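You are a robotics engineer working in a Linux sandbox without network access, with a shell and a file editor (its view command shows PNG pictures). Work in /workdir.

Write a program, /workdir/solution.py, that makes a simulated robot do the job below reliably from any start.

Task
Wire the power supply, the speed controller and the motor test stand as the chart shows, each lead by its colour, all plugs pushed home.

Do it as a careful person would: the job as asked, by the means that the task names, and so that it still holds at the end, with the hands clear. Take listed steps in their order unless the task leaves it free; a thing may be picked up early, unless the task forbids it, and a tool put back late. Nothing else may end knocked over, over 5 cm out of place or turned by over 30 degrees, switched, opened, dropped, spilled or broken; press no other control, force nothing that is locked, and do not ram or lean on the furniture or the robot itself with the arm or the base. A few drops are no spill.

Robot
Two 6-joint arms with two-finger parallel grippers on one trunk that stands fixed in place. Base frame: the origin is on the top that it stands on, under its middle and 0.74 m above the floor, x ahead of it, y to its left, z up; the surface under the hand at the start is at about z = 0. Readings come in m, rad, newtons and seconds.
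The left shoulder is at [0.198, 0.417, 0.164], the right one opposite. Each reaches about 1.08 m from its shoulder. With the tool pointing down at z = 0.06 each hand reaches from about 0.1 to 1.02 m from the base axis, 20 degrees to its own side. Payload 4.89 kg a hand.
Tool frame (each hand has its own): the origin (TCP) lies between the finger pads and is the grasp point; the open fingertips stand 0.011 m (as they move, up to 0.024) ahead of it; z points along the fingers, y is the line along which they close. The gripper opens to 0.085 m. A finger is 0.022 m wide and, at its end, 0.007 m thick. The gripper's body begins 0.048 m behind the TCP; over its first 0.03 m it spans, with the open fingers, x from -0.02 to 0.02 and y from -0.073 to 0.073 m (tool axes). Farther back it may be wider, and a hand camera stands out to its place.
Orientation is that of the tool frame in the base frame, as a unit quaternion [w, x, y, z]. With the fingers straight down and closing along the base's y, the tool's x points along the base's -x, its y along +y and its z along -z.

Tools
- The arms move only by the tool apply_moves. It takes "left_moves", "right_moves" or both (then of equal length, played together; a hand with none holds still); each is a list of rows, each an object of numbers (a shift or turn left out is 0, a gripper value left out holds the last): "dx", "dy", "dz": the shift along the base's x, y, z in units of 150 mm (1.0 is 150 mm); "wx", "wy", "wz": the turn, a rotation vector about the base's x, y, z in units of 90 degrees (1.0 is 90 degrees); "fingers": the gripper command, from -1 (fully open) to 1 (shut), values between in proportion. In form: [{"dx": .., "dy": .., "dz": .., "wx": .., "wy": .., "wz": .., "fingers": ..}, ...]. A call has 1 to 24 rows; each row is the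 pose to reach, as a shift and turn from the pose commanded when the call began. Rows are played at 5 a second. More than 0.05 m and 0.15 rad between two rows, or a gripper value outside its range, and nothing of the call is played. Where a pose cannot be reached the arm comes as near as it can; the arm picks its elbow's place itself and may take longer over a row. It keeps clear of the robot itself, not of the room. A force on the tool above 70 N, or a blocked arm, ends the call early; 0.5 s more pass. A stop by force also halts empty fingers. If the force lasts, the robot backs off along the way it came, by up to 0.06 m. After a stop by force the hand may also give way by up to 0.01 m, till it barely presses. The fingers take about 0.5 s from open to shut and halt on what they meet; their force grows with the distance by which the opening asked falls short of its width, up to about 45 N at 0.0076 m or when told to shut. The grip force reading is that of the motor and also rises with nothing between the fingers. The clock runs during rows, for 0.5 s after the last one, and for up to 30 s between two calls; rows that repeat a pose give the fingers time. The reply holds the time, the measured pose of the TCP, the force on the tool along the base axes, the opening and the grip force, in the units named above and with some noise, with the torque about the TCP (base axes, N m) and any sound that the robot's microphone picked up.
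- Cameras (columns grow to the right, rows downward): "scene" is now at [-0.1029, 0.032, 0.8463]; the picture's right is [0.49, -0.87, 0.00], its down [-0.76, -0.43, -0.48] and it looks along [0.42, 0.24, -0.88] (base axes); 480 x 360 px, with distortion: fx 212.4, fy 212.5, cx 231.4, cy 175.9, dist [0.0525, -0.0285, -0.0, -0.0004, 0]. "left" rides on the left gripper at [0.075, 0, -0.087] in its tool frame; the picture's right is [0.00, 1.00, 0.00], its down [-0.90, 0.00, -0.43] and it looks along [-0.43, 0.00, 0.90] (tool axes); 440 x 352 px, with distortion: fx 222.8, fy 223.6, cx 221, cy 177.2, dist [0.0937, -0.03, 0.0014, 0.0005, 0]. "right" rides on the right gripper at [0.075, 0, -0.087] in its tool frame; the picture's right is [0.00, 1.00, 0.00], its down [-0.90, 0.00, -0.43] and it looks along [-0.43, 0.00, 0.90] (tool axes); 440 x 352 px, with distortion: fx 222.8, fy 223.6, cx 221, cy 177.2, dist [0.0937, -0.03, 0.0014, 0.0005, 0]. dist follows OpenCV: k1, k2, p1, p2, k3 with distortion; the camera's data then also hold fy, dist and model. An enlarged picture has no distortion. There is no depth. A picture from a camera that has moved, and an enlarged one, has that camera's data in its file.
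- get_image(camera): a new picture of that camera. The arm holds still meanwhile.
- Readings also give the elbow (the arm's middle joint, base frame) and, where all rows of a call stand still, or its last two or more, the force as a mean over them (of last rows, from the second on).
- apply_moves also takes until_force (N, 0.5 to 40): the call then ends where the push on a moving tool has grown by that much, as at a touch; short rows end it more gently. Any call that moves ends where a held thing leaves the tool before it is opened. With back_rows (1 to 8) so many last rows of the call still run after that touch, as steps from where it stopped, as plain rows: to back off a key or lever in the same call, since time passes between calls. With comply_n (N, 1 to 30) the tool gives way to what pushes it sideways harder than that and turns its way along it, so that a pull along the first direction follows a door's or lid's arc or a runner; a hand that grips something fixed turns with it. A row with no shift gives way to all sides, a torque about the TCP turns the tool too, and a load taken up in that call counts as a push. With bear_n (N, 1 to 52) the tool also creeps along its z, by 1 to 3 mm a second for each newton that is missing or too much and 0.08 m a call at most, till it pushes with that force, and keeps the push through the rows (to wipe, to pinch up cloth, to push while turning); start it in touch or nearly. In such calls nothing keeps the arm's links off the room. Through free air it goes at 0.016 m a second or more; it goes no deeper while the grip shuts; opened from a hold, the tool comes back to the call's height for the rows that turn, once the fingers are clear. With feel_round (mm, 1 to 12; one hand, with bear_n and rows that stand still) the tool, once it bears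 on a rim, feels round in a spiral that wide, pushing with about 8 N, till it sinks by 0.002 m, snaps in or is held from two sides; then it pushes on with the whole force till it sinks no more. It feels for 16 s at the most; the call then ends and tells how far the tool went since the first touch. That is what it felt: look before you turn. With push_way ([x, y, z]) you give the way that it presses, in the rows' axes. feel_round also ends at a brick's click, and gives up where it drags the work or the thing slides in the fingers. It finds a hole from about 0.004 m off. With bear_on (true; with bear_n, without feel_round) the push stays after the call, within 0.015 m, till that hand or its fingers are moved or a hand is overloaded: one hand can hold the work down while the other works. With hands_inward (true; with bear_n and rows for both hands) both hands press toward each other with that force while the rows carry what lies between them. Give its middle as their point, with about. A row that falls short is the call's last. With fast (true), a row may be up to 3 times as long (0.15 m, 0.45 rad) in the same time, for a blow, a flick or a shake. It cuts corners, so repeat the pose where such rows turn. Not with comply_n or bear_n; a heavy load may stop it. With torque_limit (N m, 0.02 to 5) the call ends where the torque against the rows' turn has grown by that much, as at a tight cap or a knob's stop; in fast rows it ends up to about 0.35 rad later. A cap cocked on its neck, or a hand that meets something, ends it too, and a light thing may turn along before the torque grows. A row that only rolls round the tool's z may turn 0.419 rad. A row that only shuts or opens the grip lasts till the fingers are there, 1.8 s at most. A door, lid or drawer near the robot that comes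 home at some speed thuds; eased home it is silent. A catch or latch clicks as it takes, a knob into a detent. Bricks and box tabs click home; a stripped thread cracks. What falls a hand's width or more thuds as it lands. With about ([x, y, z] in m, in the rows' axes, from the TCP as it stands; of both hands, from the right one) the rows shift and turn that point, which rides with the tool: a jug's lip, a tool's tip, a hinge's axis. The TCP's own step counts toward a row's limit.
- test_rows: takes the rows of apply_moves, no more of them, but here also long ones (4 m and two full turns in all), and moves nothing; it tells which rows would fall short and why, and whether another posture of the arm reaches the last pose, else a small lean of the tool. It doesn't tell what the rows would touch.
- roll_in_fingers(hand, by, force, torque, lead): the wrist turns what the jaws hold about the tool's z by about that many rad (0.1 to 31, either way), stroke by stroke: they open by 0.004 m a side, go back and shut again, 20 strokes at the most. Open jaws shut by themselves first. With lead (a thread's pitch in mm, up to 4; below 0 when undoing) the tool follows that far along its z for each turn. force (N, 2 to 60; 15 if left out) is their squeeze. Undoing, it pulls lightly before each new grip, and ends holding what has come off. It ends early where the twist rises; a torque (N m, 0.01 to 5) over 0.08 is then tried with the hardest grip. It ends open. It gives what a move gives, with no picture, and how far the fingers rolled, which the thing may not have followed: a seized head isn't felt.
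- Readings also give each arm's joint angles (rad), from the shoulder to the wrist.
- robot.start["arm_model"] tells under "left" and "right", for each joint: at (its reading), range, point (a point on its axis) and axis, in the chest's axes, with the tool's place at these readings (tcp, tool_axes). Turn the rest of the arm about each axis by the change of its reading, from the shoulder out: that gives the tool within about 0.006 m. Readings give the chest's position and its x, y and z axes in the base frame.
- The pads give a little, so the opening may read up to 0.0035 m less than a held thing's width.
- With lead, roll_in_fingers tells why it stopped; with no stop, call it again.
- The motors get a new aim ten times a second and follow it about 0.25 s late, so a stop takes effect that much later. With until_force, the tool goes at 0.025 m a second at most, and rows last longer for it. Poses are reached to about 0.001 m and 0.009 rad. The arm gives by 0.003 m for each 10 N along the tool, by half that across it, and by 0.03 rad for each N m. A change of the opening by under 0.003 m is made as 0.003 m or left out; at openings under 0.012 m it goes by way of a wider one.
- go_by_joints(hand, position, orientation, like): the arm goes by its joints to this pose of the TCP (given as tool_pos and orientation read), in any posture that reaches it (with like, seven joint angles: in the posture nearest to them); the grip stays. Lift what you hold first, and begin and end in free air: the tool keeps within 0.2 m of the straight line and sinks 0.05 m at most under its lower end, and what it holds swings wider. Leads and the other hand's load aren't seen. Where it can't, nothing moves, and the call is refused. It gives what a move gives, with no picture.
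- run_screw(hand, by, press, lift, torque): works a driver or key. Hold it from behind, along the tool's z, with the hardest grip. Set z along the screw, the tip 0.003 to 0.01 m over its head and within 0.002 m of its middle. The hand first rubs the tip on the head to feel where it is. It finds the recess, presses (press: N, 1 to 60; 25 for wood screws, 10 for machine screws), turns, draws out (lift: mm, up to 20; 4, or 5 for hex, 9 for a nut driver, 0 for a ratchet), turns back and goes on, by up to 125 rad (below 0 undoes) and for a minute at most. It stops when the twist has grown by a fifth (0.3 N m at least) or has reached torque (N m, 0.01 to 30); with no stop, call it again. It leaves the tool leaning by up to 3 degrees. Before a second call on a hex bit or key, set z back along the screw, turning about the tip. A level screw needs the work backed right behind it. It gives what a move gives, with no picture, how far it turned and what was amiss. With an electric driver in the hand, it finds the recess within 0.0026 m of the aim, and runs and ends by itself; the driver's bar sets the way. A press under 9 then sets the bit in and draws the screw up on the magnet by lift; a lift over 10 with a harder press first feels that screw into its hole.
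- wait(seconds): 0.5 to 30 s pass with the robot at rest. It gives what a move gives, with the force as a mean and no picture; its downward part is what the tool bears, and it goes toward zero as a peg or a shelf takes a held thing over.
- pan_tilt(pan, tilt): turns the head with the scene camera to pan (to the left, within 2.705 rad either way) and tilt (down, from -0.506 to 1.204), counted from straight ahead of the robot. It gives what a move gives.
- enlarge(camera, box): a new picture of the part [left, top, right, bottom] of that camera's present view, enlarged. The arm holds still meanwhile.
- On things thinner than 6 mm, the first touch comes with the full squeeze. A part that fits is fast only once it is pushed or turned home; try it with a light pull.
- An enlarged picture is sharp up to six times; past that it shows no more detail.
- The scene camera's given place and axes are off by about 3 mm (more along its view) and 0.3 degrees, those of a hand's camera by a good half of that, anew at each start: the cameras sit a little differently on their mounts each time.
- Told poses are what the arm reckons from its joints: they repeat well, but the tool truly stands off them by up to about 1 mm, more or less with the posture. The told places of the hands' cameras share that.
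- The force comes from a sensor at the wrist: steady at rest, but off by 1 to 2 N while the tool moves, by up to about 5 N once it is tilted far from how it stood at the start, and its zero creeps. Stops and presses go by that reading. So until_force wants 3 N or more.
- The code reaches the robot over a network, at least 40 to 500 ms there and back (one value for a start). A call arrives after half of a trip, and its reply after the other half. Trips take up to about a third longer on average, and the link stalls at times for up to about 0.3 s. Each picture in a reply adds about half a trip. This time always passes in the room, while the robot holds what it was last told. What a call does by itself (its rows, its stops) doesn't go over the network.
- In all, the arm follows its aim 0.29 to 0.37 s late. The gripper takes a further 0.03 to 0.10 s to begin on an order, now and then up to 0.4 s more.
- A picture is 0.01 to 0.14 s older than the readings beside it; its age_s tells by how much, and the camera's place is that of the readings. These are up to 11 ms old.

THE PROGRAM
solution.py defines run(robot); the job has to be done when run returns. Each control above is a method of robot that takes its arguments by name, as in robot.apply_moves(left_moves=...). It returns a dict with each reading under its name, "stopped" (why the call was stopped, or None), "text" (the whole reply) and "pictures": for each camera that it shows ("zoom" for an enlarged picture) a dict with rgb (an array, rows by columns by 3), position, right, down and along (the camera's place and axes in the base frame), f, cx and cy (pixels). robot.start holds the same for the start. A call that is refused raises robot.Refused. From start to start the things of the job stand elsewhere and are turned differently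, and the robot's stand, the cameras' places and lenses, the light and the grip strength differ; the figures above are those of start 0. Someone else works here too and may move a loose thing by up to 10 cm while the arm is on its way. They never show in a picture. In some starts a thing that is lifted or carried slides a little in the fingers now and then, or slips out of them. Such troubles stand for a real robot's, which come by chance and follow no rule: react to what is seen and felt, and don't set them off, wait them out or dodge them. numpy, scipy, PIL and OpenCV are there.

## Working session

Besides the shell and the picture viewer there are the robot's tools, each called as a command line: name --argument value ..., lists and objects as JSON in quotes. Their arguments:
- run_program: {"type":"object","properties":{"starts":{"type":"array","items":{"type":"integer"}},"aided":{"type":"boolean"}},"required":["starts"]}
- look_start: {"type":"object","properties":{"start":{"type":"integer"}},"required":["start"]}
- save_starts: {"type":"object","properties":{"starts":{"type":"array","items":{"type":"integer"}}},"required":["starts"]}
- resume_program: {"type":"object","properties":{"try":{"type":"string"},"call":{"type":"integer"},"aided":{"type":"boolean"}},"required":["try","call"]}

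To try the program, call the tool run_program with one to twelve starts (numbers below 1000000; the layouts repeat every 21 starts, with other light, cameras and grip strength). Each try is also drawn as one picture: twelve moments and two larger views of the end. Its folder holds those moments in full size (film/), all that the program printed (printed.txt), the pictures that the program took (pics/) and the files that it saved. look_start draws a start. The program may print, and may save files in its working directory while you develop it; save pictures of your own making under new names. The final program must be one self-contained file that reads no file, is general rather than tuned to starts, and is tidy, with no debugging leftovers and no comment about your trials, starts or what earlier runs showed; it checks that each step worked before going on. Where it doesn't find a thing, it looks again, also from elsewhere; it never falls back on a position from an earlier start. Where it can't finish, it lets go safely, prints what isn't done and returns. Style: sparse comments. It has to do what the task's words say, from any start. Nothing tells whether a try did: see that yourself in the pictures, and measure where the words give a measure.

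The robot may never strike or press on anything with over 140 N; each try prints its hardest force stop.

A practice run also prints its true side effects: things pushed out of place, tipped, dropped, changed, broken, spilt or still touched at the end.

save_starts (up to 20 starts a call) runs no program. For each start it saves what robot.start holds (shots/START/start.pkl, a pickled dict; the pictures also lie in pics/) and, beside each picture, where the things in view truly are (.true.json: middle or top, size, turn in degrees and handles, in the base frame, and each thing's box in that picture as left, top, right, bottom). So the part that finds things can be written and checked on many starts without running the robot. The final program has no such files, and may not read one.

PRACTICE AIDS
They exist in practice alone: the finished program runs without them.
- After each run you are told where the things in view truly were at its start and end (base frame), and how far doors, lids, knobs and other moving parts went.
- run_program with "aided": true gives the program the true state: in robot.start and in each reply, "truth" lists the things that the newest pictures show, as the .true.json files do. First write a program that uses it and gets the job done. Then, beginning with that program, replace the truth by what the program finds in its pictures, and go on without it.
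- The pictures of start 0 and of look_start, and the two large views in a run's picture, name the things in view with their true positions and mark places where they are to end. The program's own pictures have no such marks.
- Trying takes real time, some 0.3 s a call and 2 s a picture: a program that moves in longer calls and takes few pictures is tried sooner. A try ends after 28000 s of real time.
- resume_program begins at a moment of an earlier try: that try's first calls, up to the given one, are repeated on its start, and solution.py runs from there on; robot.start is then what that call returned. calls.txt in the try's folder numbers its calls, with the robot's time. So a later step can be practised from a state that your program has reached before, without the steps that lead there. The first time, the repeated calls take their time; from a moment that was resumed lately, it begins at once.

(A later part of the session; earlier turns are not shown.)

```bash
cd /workdir; ls; ls runs | tail -8; ls dev dev/parts; cat runs/019_start5/log.txt | head -100
```

```text
dev
pics
runs
shots
solution.py
start0
015_start7
016_start10
017_start10
017_start12
017_start5
017_start7
018_start5
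019_start5
dev:
_state.py
base0.py
base1.py
build.py
cache.pkl
cam.py
chart.py
col.py
geo.py
hook.py
lay.py
m1.png
m2.png
mkcache.py
mkx.py
mont.py
off.py
parts
parts_v1
parts_v2
t3.py
t4.py
t_cords.py
t_hold.py
t_mount.py
t_p2.py
t_plan.py
t_plug.py
t_row.py
x1.py
x2.py
x3.py
x4.py
x5.py
x6.py

dev/parts:
a_head.py
b_view.py
c_arm.py
d_job.py
0.2 285 r 0.228 -1.0 left hand would fall short: row 4, 5 (row 4: the arm would meet the robot's body; short by 0.013 m and 0.052 rad; another posture of the arm reaches the last pose)
0.2 300 r 0.191 -1.0 left hand would fall short: row 4, 5 (row 4: the arm would meet the robot's body; short by 0.039 m and 0.122 rad; another posture of the arm reaches the last pose)
0.2 315 r 0.170 -1.0 left hand would fall short: row 4, 5 (row 4: the arm would meet the robot's body; short by 0.052 m and 0.122 rad; no clear posture reaches the last pose from here; it does with the tool turned by [-0.14, 0.122, -0.192] rad about the base axes)
0.2 330 r 0.173 -1.0 left hand would fall short: row 4, 5 (row 4: the arm would meet the robot's body; short by 0.06 m and 0.122 rad; no clear posture reaches the last pose from here; it does with the tool turned by [0.157, -0.087, 0.192] rad about the base axes)
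0.28 285 r 0.226 -1.0 left hand would fall short: row 4 (row 4: the arm would meet the robot's body; short by 0.065 m and 0.244 rad; no clear posture reaches the last pose from here; it does with the tool turned by [-0.209, 0.087, -0.122] rad about the base axes)
0.28 300 r 0.181 -1.0 left hand would fall short: row 3, 4 (row 3: the arm would meet the robot's body; short by 0.014 m and 0.052 rad; no clear posture reaches the last pose from here; it does with the tool turned by [0.227, 0.14, 0.0] rad about the base axes)
0.28 315 r 0.143 -1.0 left hand would fall short: row 3, 4 (row 3: the arm would meet the robot's body; short by 0.042 m and 0.122 rad; no clear posture reaches the last pose from here; it does with the tool turned by [0.035, 0.227, -0.14] rad about the base axes)
0.28 330 r 0.125 -1.0 left hand would fall short: row 4, 5 (row 4: the arm would meet the robot's body; short by 0.051 m and 0.122 rad; no clear posture reaches the last pose from here; it does with the tool turned by [0.122, 0.227, 0.0] rad about the base axes)
0.36 285 r 0.251 -1.0 every row is in reach
0.36 300 r 0.204 -1.0 left hand would fall short: row 4 (row 4: the arm would meet the robot's body; short by 0.069 m and 0.262 rad; another posture of the arm reaches the last pose)
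0.36 315 r 0.158 -1.0 left hand would fall short: row 3, 4 (row 3: the arm would meet the robot's body; short by 0.036 m and 0.105 rad; no clear posture reaches the last pose from here; it does with the tool turned by [-0.454, -0.07, -0.262] rad about the base axes)
0.36 330 r 0.118 -1.0 left hand would fall short: row 3, 4 (row 3: the arm would meet the robot's body; short by 0.062 m and 0.157 rad; no clear posture reaches the last pose from here; it does with the tool turned by [0.262, 0.454, 0.0] rad about the base axes)
 13 run mv0 16s t63.5 p[0.4144 0.4697 0.3685] 360/-0/0 j6 2.62 F[-0.2 -0.1 -1. ] T[ 0.03 -0.04 -0.01] w0.0119 g36  
clear 0.07724078305292074
 14 run mv15 18s t67.4 p[0.4067 0.4456 0.3533] 345/-45/0 j6 2.79 F[-1.1  1.8  0.3] T[-0.17 -0.13  0.09] w0.0119 g36  
clear 0.03494365081389596
 15 run mv14 20s t71.0 p[0.4077 0.6997 0.2333] 355/-45/-0 j6 2.52 F[-0.8  0.2  0.3] T[ 0.01 -0.12 -0.03] w0.0119 g36  
 16 run mv14 18s t74.7 p[0.2429 0.731  0.1195] 360/-45/0 j6 2.30 F[-0.4  0.6  0.4] T[-0.03 -0.09  0.03] w0.0119 g36  
 17 side
RESULT 0 A [ 0.1118 -0.2268] -52.0
 18 run enlarge 4s 
clear 0.05170467922304971
 19 run mv4 10s t77.1 p[0.2728 0.7301 0.1696] 360/-45/-0 j6 2.36 F[-1.   0.  -0.9] T[ 0.02  0.   -0.06] w0.0119 g36  
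clear 0.07724078305292074
 20 run mv17 24s t81.4 p[0.406  0.4467 0.3529] 345/-45/0 j6 2.78 F[-0.6  1.2 -0.2] T[-0.1  -0.02  0.05] w0.0119 g36  
clear 0.03494365081389596
 21 run mv15 22s t85.2 p[0.4082 0.6975 0.2115] 355/-45/0 j6 2.53 F[-0.8  1.5  0.4] T[-0.13 -0.11  0.09] w0.0119 g37  
 22 run mv14 22s t88.8 p[0.2428 0.7308 0.1192] 360/-45/-0 j6 2.30 F[0.1 1.  0.7] T[-0.08 -0.06  0.08] w0.0119 g37  
 23 side
RESULT 0 B [ 0.094  -0.2435] -62.0
 24 run enlarge 2s 
clear 0.05148606901391661
 25 run mv4 8s t91.2 p[0.2733 0.7307 0.1696] 360/-45/-0 j6 2.36 F[-1.1  0.7 -0.3] T[-0.05 -0.09  0.02] w0.0119 g37  
clear 0.07724078305292074
 26 run mv17 26s t95.4 p[0.4067 0.4461 0.3528] 345/-45/-0 j6 2.78 F[-0.9  1.2  0.5] T[-0.12 -0.12  0.05] w0.0119 g36  
clear 0.03494365081389596
 27 run mv14 23s t99.1 p[0.4077 0.6992 0.2336] 355/-45/0 j6 2.52 F[-0.2  0.5  0.3] T[-0.03 -0.07  0.  ] w0.0119 g37  
 28 run mv13 19s t102.5 p[0.2421 0.731  0.1192] 360/-45/0 j6 2.30 F[-0.7  0.6  0.3] T[-0.02 -0.09  0.01] w0.0119 g37  
 29 side
RESULT 0 C [ 0.1293 -0.2085] -75.0
 30 run enlarge 2s 
clear 0.0514887387382411
 31 run mv4 8s t104.9 p[0.2736 0.7313 0.1688] 360/-45/-0 j6 2.37 F[-0.7  0.7 -0.1] T[-0.05 -0.07  0.03] w0.0119 g37  
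clear 0.09258078442021712
 32 run mv22 33s t110.2 p[0.4031 0.2487 0.3534] 320/-45/0 j6 2.84 F[-1.2  1.   0.3] T[-0.13 -0.11 -0.04] w0.0119 g37  
clear 0.03494365081389596
 33 run mv14 24s t113.8 p[0.4073 0.5102 0.233 ] 355/-45/0 j6 2.79 F[-0.9  1.   0. ] T[-0.07 -0.09  0.06] w0.0119 g36  
 34 run mv14 23s t117.4 p[0.2431 0.5412 0.0945] 360/-45/-0 j6 2.60 F[-0.4  0.6  0.4] T[-0.02 -0.06  0.02] w0.0119 g36  
 35 side
RESULT 2 A [ 0.1301 -0.206 ] -63.0
 36 run enlarge 2s 
clear 0.05167122412422466
 37 run mv4 10s t119.8 p[0.2731 0.5416 0.1447] 360/-45/0 j6 2.65 F[-0.7  0.8  0.2] T[-0.06 -0.1   0.04] w0.0119 g37  
clear 0.09541395112076138
 38 run mv18 27s t124.2 p[0.4034 0.249  0.3531] 320/-45/-0 j6 2.84 F[-1.2  1.4  1. ] T[-0.2  -0.16 -0.02] w0.0119 g36  
clear 0.023030976930703065
 39 run mv15 22s t128.0 p[0.408  0.5089 0.2116] 356/-45/0 j6 2.80 F[-0.3  1.  -0.1] T[-0.07 -0.03  0.07] w0.0119 g37  
 40 run mv14 18s t131.7 p[0.2425 0.5415 0.0938] 360/-45/-0 j6 2.61 F[-0.4  0.6  0.1] T[-0.03 -0.05  0.03] w0.0119 g37  
 41 side
RESULT 2 B [ 0.1454 -0.219 ] -60.0
 42 run enlarge 2s 
clear 0.05123490685087187
 43 run mv4 7s t134.0 p[0.2731 0.541  0.1446] 360/-45/-0 j6 2.65 F[-0.5  0.3 -0.3] T[-0.01 -0.01 -0.03] w0.0119 g36  
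clear 0.09541395112076138
 44 run mv18 23s t138.4 p[0.4035 0.2497 0.3536] 320/-45/0 j6 2.85 F[-1.   1.1  0.3] T[-0.12 -0.09 -0.03] w0.0119 g37  
clear 0.023525167253291623
 45 run mv14 28s t142.0 p[0.408  0.5101 0.2329] 355/-45/0 j6 2.79 F[-1.1  0.1  0.3] T[ 0.   -0.15 -0.03] w0.0119 g36  
 46 run mv14 27s t145.6 p[0.2425 0.5413 0.0946] 360/-45/-0 j6 2.60 F[-0.4  0.9  0.4] T[-0.07 -0.09  0.07] w0.0119 g36  
 47 side
RESULT 2 D [ 0.1565 -0.2171] -53.0
 48 run enlarge 2s 
clear 0.051743753460062214
 49 run mv4 10s t148.2 p[0.273  0.5408 0.144 ] 360/-45/-0 j6 2.65 F[-0.4  0.7 -0.3] T[-0.05 -0.02  0.03] w0.0119 g37  
```

```bash
cd /workdir/dev; cat parts/a_head.py; cat parts/c_arm.py
```

```text
"""Wires the power supply, the speed controller and the motor stand as the chart shows.

A pose is (x, y, z, bearing, pitch) of the left hand: pitch 0 has the fingers straight down, and a
positive pitch swings them toward the bearing. A lying plug is taken at +45 degrees, its pin along
the bearing, so that the pin points straight down at -45 degrees.
"""
from collections import namedtuple
from itertools import chain, islice, product

import cv2
import numpy as np
from scipy.optimize import linear_sum_assignment
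from scipy.spatial.transform import Rotation

rad = np.radians
UP = np.array([0., 0., 1.])

SOCKETS = ('supply +', 'supply -', 'controller +', 'controller -', 'A', 'B', 'C', 'U', 'V', 'W')
UNITS = ((0, 1), (2, 3, 4, 5, 6), (7, 8, 9))
# The bench set's build, from the middle of the controller's line of sockets.
SOCKET_AT = np.array([[0, y, .06 if y > .2 else .035]
                      for y in (.29, .24, .1, .055, -.01, -.055, -.1, -.23, -.275, -.32)])
HOUSINGS = ((0, (-.025, .2, 0), (.045, .33, .06)),
            (1, (-.025, -.125, 0), (.045, .125, .035)),
            (2, (-.025, -.35, 0), (.045, -.2, .035)),
            (2, (.024, -.366, 0), (.062, -.355, .1)),
            (2, (.024, -.412, .06), (.062, -.36, .1)),
            (2, (.02, -.42, 0), (.066, -.355, .008)))
CHART_WIDTH, CHART_LENGTH, CHART_LEAN = .42, .303, rad(30)
CHART_DOTS = np.array([(u, .186) for u in (.174, .145, .064, .038, 0, -.026, -.0525, -.1275, -.1535, -.18)])
# Log colour against white paper: lightness, red over green, green over blue.
INKS = {'black': (-1.5, 0, 0), 'red': (-.9, 1.2, 0), 'blue': (-.8, -.6, -.6),
        'white': (0, 0, 0), 'yellow': (-.5, .2, 1.3)}

PIN, BARREL, RELIEF, RADIUS, CORD = .016, .026, .01, .006, .3

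Plug = namedtuple('Plug', 'colour front bearing score')


def toward(angle):
    angle = np.asarray(angle, float)
    return np.stack([np.cos(angle), np.sin(angle), 0 * angle], -1)


def wrap(angle):
    return (angle + np.pi) % (2 * np.pi) - np.pi


def ramp(value, zero, one):
    return np.clip((value - zero) / (one - zero), 0, 1)


def grid(*axes):
    return np.stack(np.meshgrid(*axes, indexing='ij'), -1)


def place(frames, points):
    """Points (..., 3) given in upright frames (x, y, turn), for every frame."""
    frames = np.asarray(frames, float)
    x, y, turn = (frames[..., k].reshape(frames.shape[:-1] + (1,) * (points.ndim - 1)) for k in range(3))
    c, s = np.cos(turn), np.sin(turn)
    return np.stack([x + c * points[..., 0] - s * points[..., 1],
                     y + s * points[..., 0] + c * points[..., 1], points[..., 2] + 0 * x], -1)


def within(frame, points):
    """Base-frame points as seen from an upright frame."""
    return place((0, 0, -frame[2]), points - [frame[0], frame[1], 0])


def on_chart(spots):
    spots = np.asarray(spots, float)
    return np.stack([spots[..., 1] * np.sin(CHART_LEAN), spots[..., 0], spots[..., 1] * np.cos(CHART_LEAN)], -1)


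# ---------------------------------------------------------------- moving

OPEN = .085
CAMERA = np.array([.075, 0, -.087])
CAMERA_AXES = np.array([[0, 1, 0], [-.902, 0, -.432], [-.432, 0, .902]])
PAD_CORNER = np.array([-.011, 0, .0235])


class Setback(Exception):
    """A step didn't work; the job goes on from a new look."""


def tool_axes(poses):
    ahead, pitch, bank = toward(poses[..., 3]), poses[..., 4, None], poses[..., 5, None]
    up = np.cos(bank) * UP + np.sin(bank) * np.cross(ahead, UP)
    x, z = np.cos(pitch) * ahead + np.sin(pitch) * up, np.sin(pitch) * ahead - np.cos(pitch) * up
    return np.stack([x, np.cross(z, x), z], -1)


def pose_with(tool_point, at, bearing, pitch, bank=0):
    """The pose that brings a point of the tool to a place."""
    pose = np.array([0, 0, 0, bearing, pitch, bank], float)
    pose[:3] = at - tool_axes(pose) @ tool_point
    return pose


def shifted(pose, by):
    return pose + [*by, 0, 0, 0]


def steps(poses, length=.02, turn=.1):
    """The straight path through the poses, cut into short steps."""
    path = []
    for a, b in zip(poses, poses[1:]):
        count = int(np.ceil(max(np.linalg.norm((b - a)[:3]) / length, np.linalg.norm((b - a)[3:]) / turn, 1e-6)))
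        path.extend(np.linspace(a, b, count + 1)[1:])


def hand_balls(opening):
    """Balls (x, y, z, radius) in the tool frame that enclose the hand and its camera."""
    half = opening / 2
    outline = np.array([(.011, half + .007, .0235), (.011, half + .013, -.005),
                        (.0175, half + .0315, -.0265), (.02, .061 + .15 * opening, -.063)])
    edge = np.concatenate([np.linspace(a, b, 5, endpoint=False) for a, b in zip(outline, outline[1:])] + [outline[-1:]])
    fingers = np.concatenate([edge * [sx, sy, 1] for sx, sy in product((-1, -.4, .3, 1), (-1, 0, 1))
                              if sy or abs(sx) == 1])
    body = [(0, y, -.08, .025) for y in (-.04, .04)] + [(0, 0, z, .043) for z in np.arange(-.095, -.31, -.035)]
    return np.concatenate([np.pad(fingers, ((0, 0), (0, 1))), body, [(.083, 0, -.103, .03), (.05, 0, -.125, .025)]])


def box_gap(points, low, high):
    beyond = np.maximum(low - points, points - high)
    return np.linalg.norm(np.maximum(beyond, 0), axis=-1) + np.minimum(beyond.max(-1), 0)


class Room:
    """What the left arm can reach, and what stands in its way."""

    def __init__(self, base):
        self.base = base
        self.row = self.chart = None
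        self.boxes = []
        self.fixtures = [((.74, -2, -1), (2, 2, 2)), ((-.3, -.08, 0), (.09, .08, 1)),
                         ((-.1, -.55, 0), (.17, -.2, 1.1)), ((-.1, -.5, .66), (.36, -.21, 1.1))]

    def posture(self, poses):
        """Heading of the arm, roll of the wrist, whether the joints allow it, and balls for the links."""
        axes = tool_axes(poses)
        x, z = axes[..., 0], axes[..., 2]
        wrist = poses[:, :3] - .242 * z - self.base
        radius = np.hypot(wrist[:, 0], wrist[:, 1])
        heading = np.arctan2(wrist[:, 1], wrist[:, 0]) + np.arcsin(np.minimum(.134 / radius, 1))
        ahead, side = toward(heading), toward(heading - np.pi / 2)
        lean = np.arctan2(-(z * ahead).sum(1), -z[:, 2])[:, None]
        link = np.cos(lean) * ahead - np.sin(lean) * UP
        end = wrist - .134 * side - .1 * link
        span = np.linalg.norm(end, axis=1)
        lift = (np.arctan2(end[:, 2], (end * ahead).sum(1))
                + np.arccos(np.clip((.425 ** 2 - .392 ** 2 + span ** 2) / (.85 * span), -1, 1)))[:, None]
        elbow = .425 * (np.cos(lift) * ahead + np.sin(lift) * UP)
        roll = np.arctan2((x * np.cross(z, link)).sum(1), -(x * link).sum(1))
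        possible = (radius > .2) & (span > .16) & (span < .8) & (np.abs(roll) < 3.03)
        lower = [elbow + k * (end - elbow) for k in (.2, .4, .6, .8)]
        lower += [end + k * side for k in (-.02, .04, .1, .16)] + [wrist - .05 * link, wrist + .03 * link]
        upper = [k * elbow + .138 * side for k in (0, .15, .3, .5)] + [0 * side, 0 * side - .1 * UP]
        return heading, roll, possible, np.stack(lower, 1) + self.base, np.stack(upper, 1) + self.base

    def unwound(self, pose):
        """The same pose, its bearing counted the way the wrist has to turn to get there."""
        heading = self.posture(pose[None])[0][0]
        return np.r_[pose[:3], heading + (pose[3] - heading) % (2 * np.pi), pose[4:]]

    def clearance(self, path, opening):
        """The smallest gap along a path; negative where it can't be followed."""
        _, roll, possible, lower, upper = self.posture(path)
        if not possible.all() or np.abs(np.diff(roll)).max(initial=0) > 1:
            return -1.
        balls = hand_balls(opening)
        hand = path[:, None, :3] + balls[:, :3] @ tool_axes(path).transpose(0, 2, 1)
        points = np.concatenate([hand, lower], 1)
        radii = np.r_[balls[:, 3], np.full(lower.shape[1], .05)]
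        gaps = [box_gap(points, *box) for box in self.fixtures]
        gaps.append(np.where(radii > 0, points[..., 2], 1))
        if self.row is not None:
            local = within(self.row, points)
            gaps += [box_gap(local, *box) for box in self.boxes]
        if self.chart is not None:
            local = within(self.chart, points)
            face = local[..., 2] * np.sin(CHART_LEAN) - local[..., 0] * np.cos(CHART_LEAN)
            gaps.append(np.maximum(face, box_gap(local, (0, -CHART_WIDTH / 2, -1), (.2, CHART_WIDTH / 2, .266))) - .004)
        few = (balls[:, 3] > 0) | (np.arange(len(balls)) % 7 == 0)
        own = np.linalg.norm(hand[:, few, None] - upper[:, None], axis=-1) - balls[few, 3, None] - .085
        return min((np.min(gaps, 0) - radii).min(), own.min())

    def routes(self, start, goal, height):
        """Ways from start to goal by the lane in front of the units, the plainest first."""
        lane = self.row[0] if self.row is not None else .225
        for unwind, rise, upright, out in product((0, 1), (0, .06, .14), (0, .5, 1), (.14, .2, .1)):
            up, down = (np.array([np.clip(p[0], lane + out, lane + out + .06), p[1],
                                  max(p[2], height + rise), p[3], *p[4:] * (1 - upright)]) for p in (start, goal))
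            yield [up, np.r_[(up + down)[:3] / 2, np.pi, 0, 0], down, goal] if unwind else [up, down, goal]

    def first_clear(self, start, ways, opening, allowed=None):
        """The first of these lists of poses that the arm can follow from start."""
        for way in ways:
            poses = [self.unwound(p) for p in (start, *way)]
            ends = [self.clearance(p[None], opening) for p in (poses[0], poses[-1])]
            path = steps(poses)
            if ends[1] > 0 and (allowed is None or allowed(path)):
                if self.clearance(path, opening) > min(.02, *ends) - .002:
                    return poses[1:]
        return None


class Hand:
    """The left hand."""

    def __init__(self, robot, room):
        self.robot, self.room = robot, room
        self.reply = robot.start
        self.opening = OPEN
        self.sounds = []
        self.whole = robot.start['pictures']['left']
        self.camera = self.axes.T @ np.subtract(self.whole['position'], self.reply['left_tool_pos'])
        self.backdrops = []

    def call(self, name, **arguments):
        self.reply = {**self.reply, **getattr(self.robot, name)(**arguments)}
        self.sounds += [sound for sound in ('snap', 'pop') if sound in self.reply['text'].partition('heard')[2]]
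        return self.reply

    @property
    def axes(self):
        w, x, y, z = self.reply['left_orientation']
        return Rotation.from_quat([x, y, z, w]).as_matrix()

    @property
    def pose(self):
        a = self.axes
        return self.room.unwound(np.array([*self.reply['left_tool_pos'], np.arctan2(a[0, 1], -a[1, 1]),
                                           np.arctan2(a[2, 0], -a[2, 2]), -np.arcsin(a[2, 1])]))

    @property
    def width(self):
        return self.reply['left_gripper_width']

    @property
    def force(self):
        return np.array(self.reply['left_wrist_force'])

    def where(self, tool_point):
        return self.reply['left_tool_pos'] + self.axes @ tool_point

    def play(self, shifts, turns=(0, 0, 0), openings=None, **options):
        table = np.empty((len(shifts), 7))
        table[:, :3], table[:, 3:6] = np.divide(shifts, .15), np.divide(turns, np.pi / 2)
        table[:, 6] = 1 - 2 * (self.opening if openings is None else openings) / OPEN
        rows = [dict(zip(('dx', 'dy', 'dz', 'wx', 'wy', 'wz', 'fingers'), row)) for row in table.tolist()]
        self.call('apply_moves', left_moves=rows, **options)
        self.opening = self.opening if openings is None else openings[-1]

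    def follow(self, poses, step=.04, opening=None, rest=1, **options):
        """Goes through the poses; False if the arm was stopped or fell short."""
        if opening is not None:
            self.opening = opening
        path = steps([self.pose, *map(self.room.unwound, poses)], step, min(.135, step * 5))
        for part in np.array_split(path, len(path) // (24 - rest) + 1):
            part = np.concatenate([part, np.repeat(part[-1:], rest, 0)])
            turns = Rotation.from_matrix(tool_axes(part) @ self.axes.T).as_rotvec()
            self.play(part[:, :3] - self.reply['left_tool_pos'], turns, **options)
            if self.reply['stopped'] or np.linalg.norm(self.pose[:3] - part[-1, :3]) > .012:
                return False
        return True

    def go(self, poses, **options):
        if not self.follow(poses, **options):
            raise Setback('the arm was held up: %s' % (self.reply['stopped'] or 'it fell short'))

    def go_any(self, ways, allowed=None, **options):
        poses = self.room.first_clear(self.pose, ways, max(self.opening, self.width, options.get('opening', 0)), allowed)
        if poses is None:
            raise Setback('no clear way for the arm')
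        self.go(poses, **options)

    def travel(self, goal, height=.2, **options):
        self.go_any(chain([[goal]], self.room.routes(self.pose, goal, height)), **options)

    def open(self, opening):
        self.opening = opening
        self.play(np.zeros((2, 3)))

    def close(self, thickness):
        """Shuts the fingers, slowly over the last millimetres."""
        self.play(np.zeros((5, 3)), openings=np.maximum(thickness + np.array([.004, .0005, -.0025, -.007, -1]), 0))
        if self.reply['stopped']:
            raise Setback('the fingers were held up: %s' % self.reply['stopped'])

    @property
    def holds(self):
        return self.opening == 0 and self.width > .002

    def press(self, force, rows, **options):
        self.play(np.zeros((rows, 3)), bear_n=float(force), push_way=[0, 0, -1], **options)

    def seen(self, picture):
        return View({**picture, 'position': self.where(self.camera)}, self.width)

    def view(self):
        self.whole = self.call('get_image', camera='left')['pictures']['left']
        self.backdrops.append(self.whole['rgb'])
        return self.seen(self.whole)

    def calibrate(self):
        """Finds the camera's true place on the hand from the open fingers in the pictures so far."""
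        self.view()
        blend = self.seen({**self.whole, 'rgb': np.mean(self.backdrops, 0)})
        self.camera = self.camera + find_mount(blend, self.pose[:3], self.axes)

    def zoom(self, point, factor):
        """An enlarged view round a point."""
        local = CAMERA_AXES @ self.axes.T @ (point - self.where(self.camera))
        size = np.array(self.whole['rgb'].shape[1::-1])
        half = size / factor / 2
        middle = local[:2] / local[2] * self.whole['f'] + [self.whole['cx'], self.whole['cy']]
        middle = np.clip(middle, half, size - half)
        box = [int(round(v)) for v in (*(middle - half), *(middle + half))]
        return self.seen(self.call('enlarge', camera='left', box=box)['pictures']['zoom'])
```

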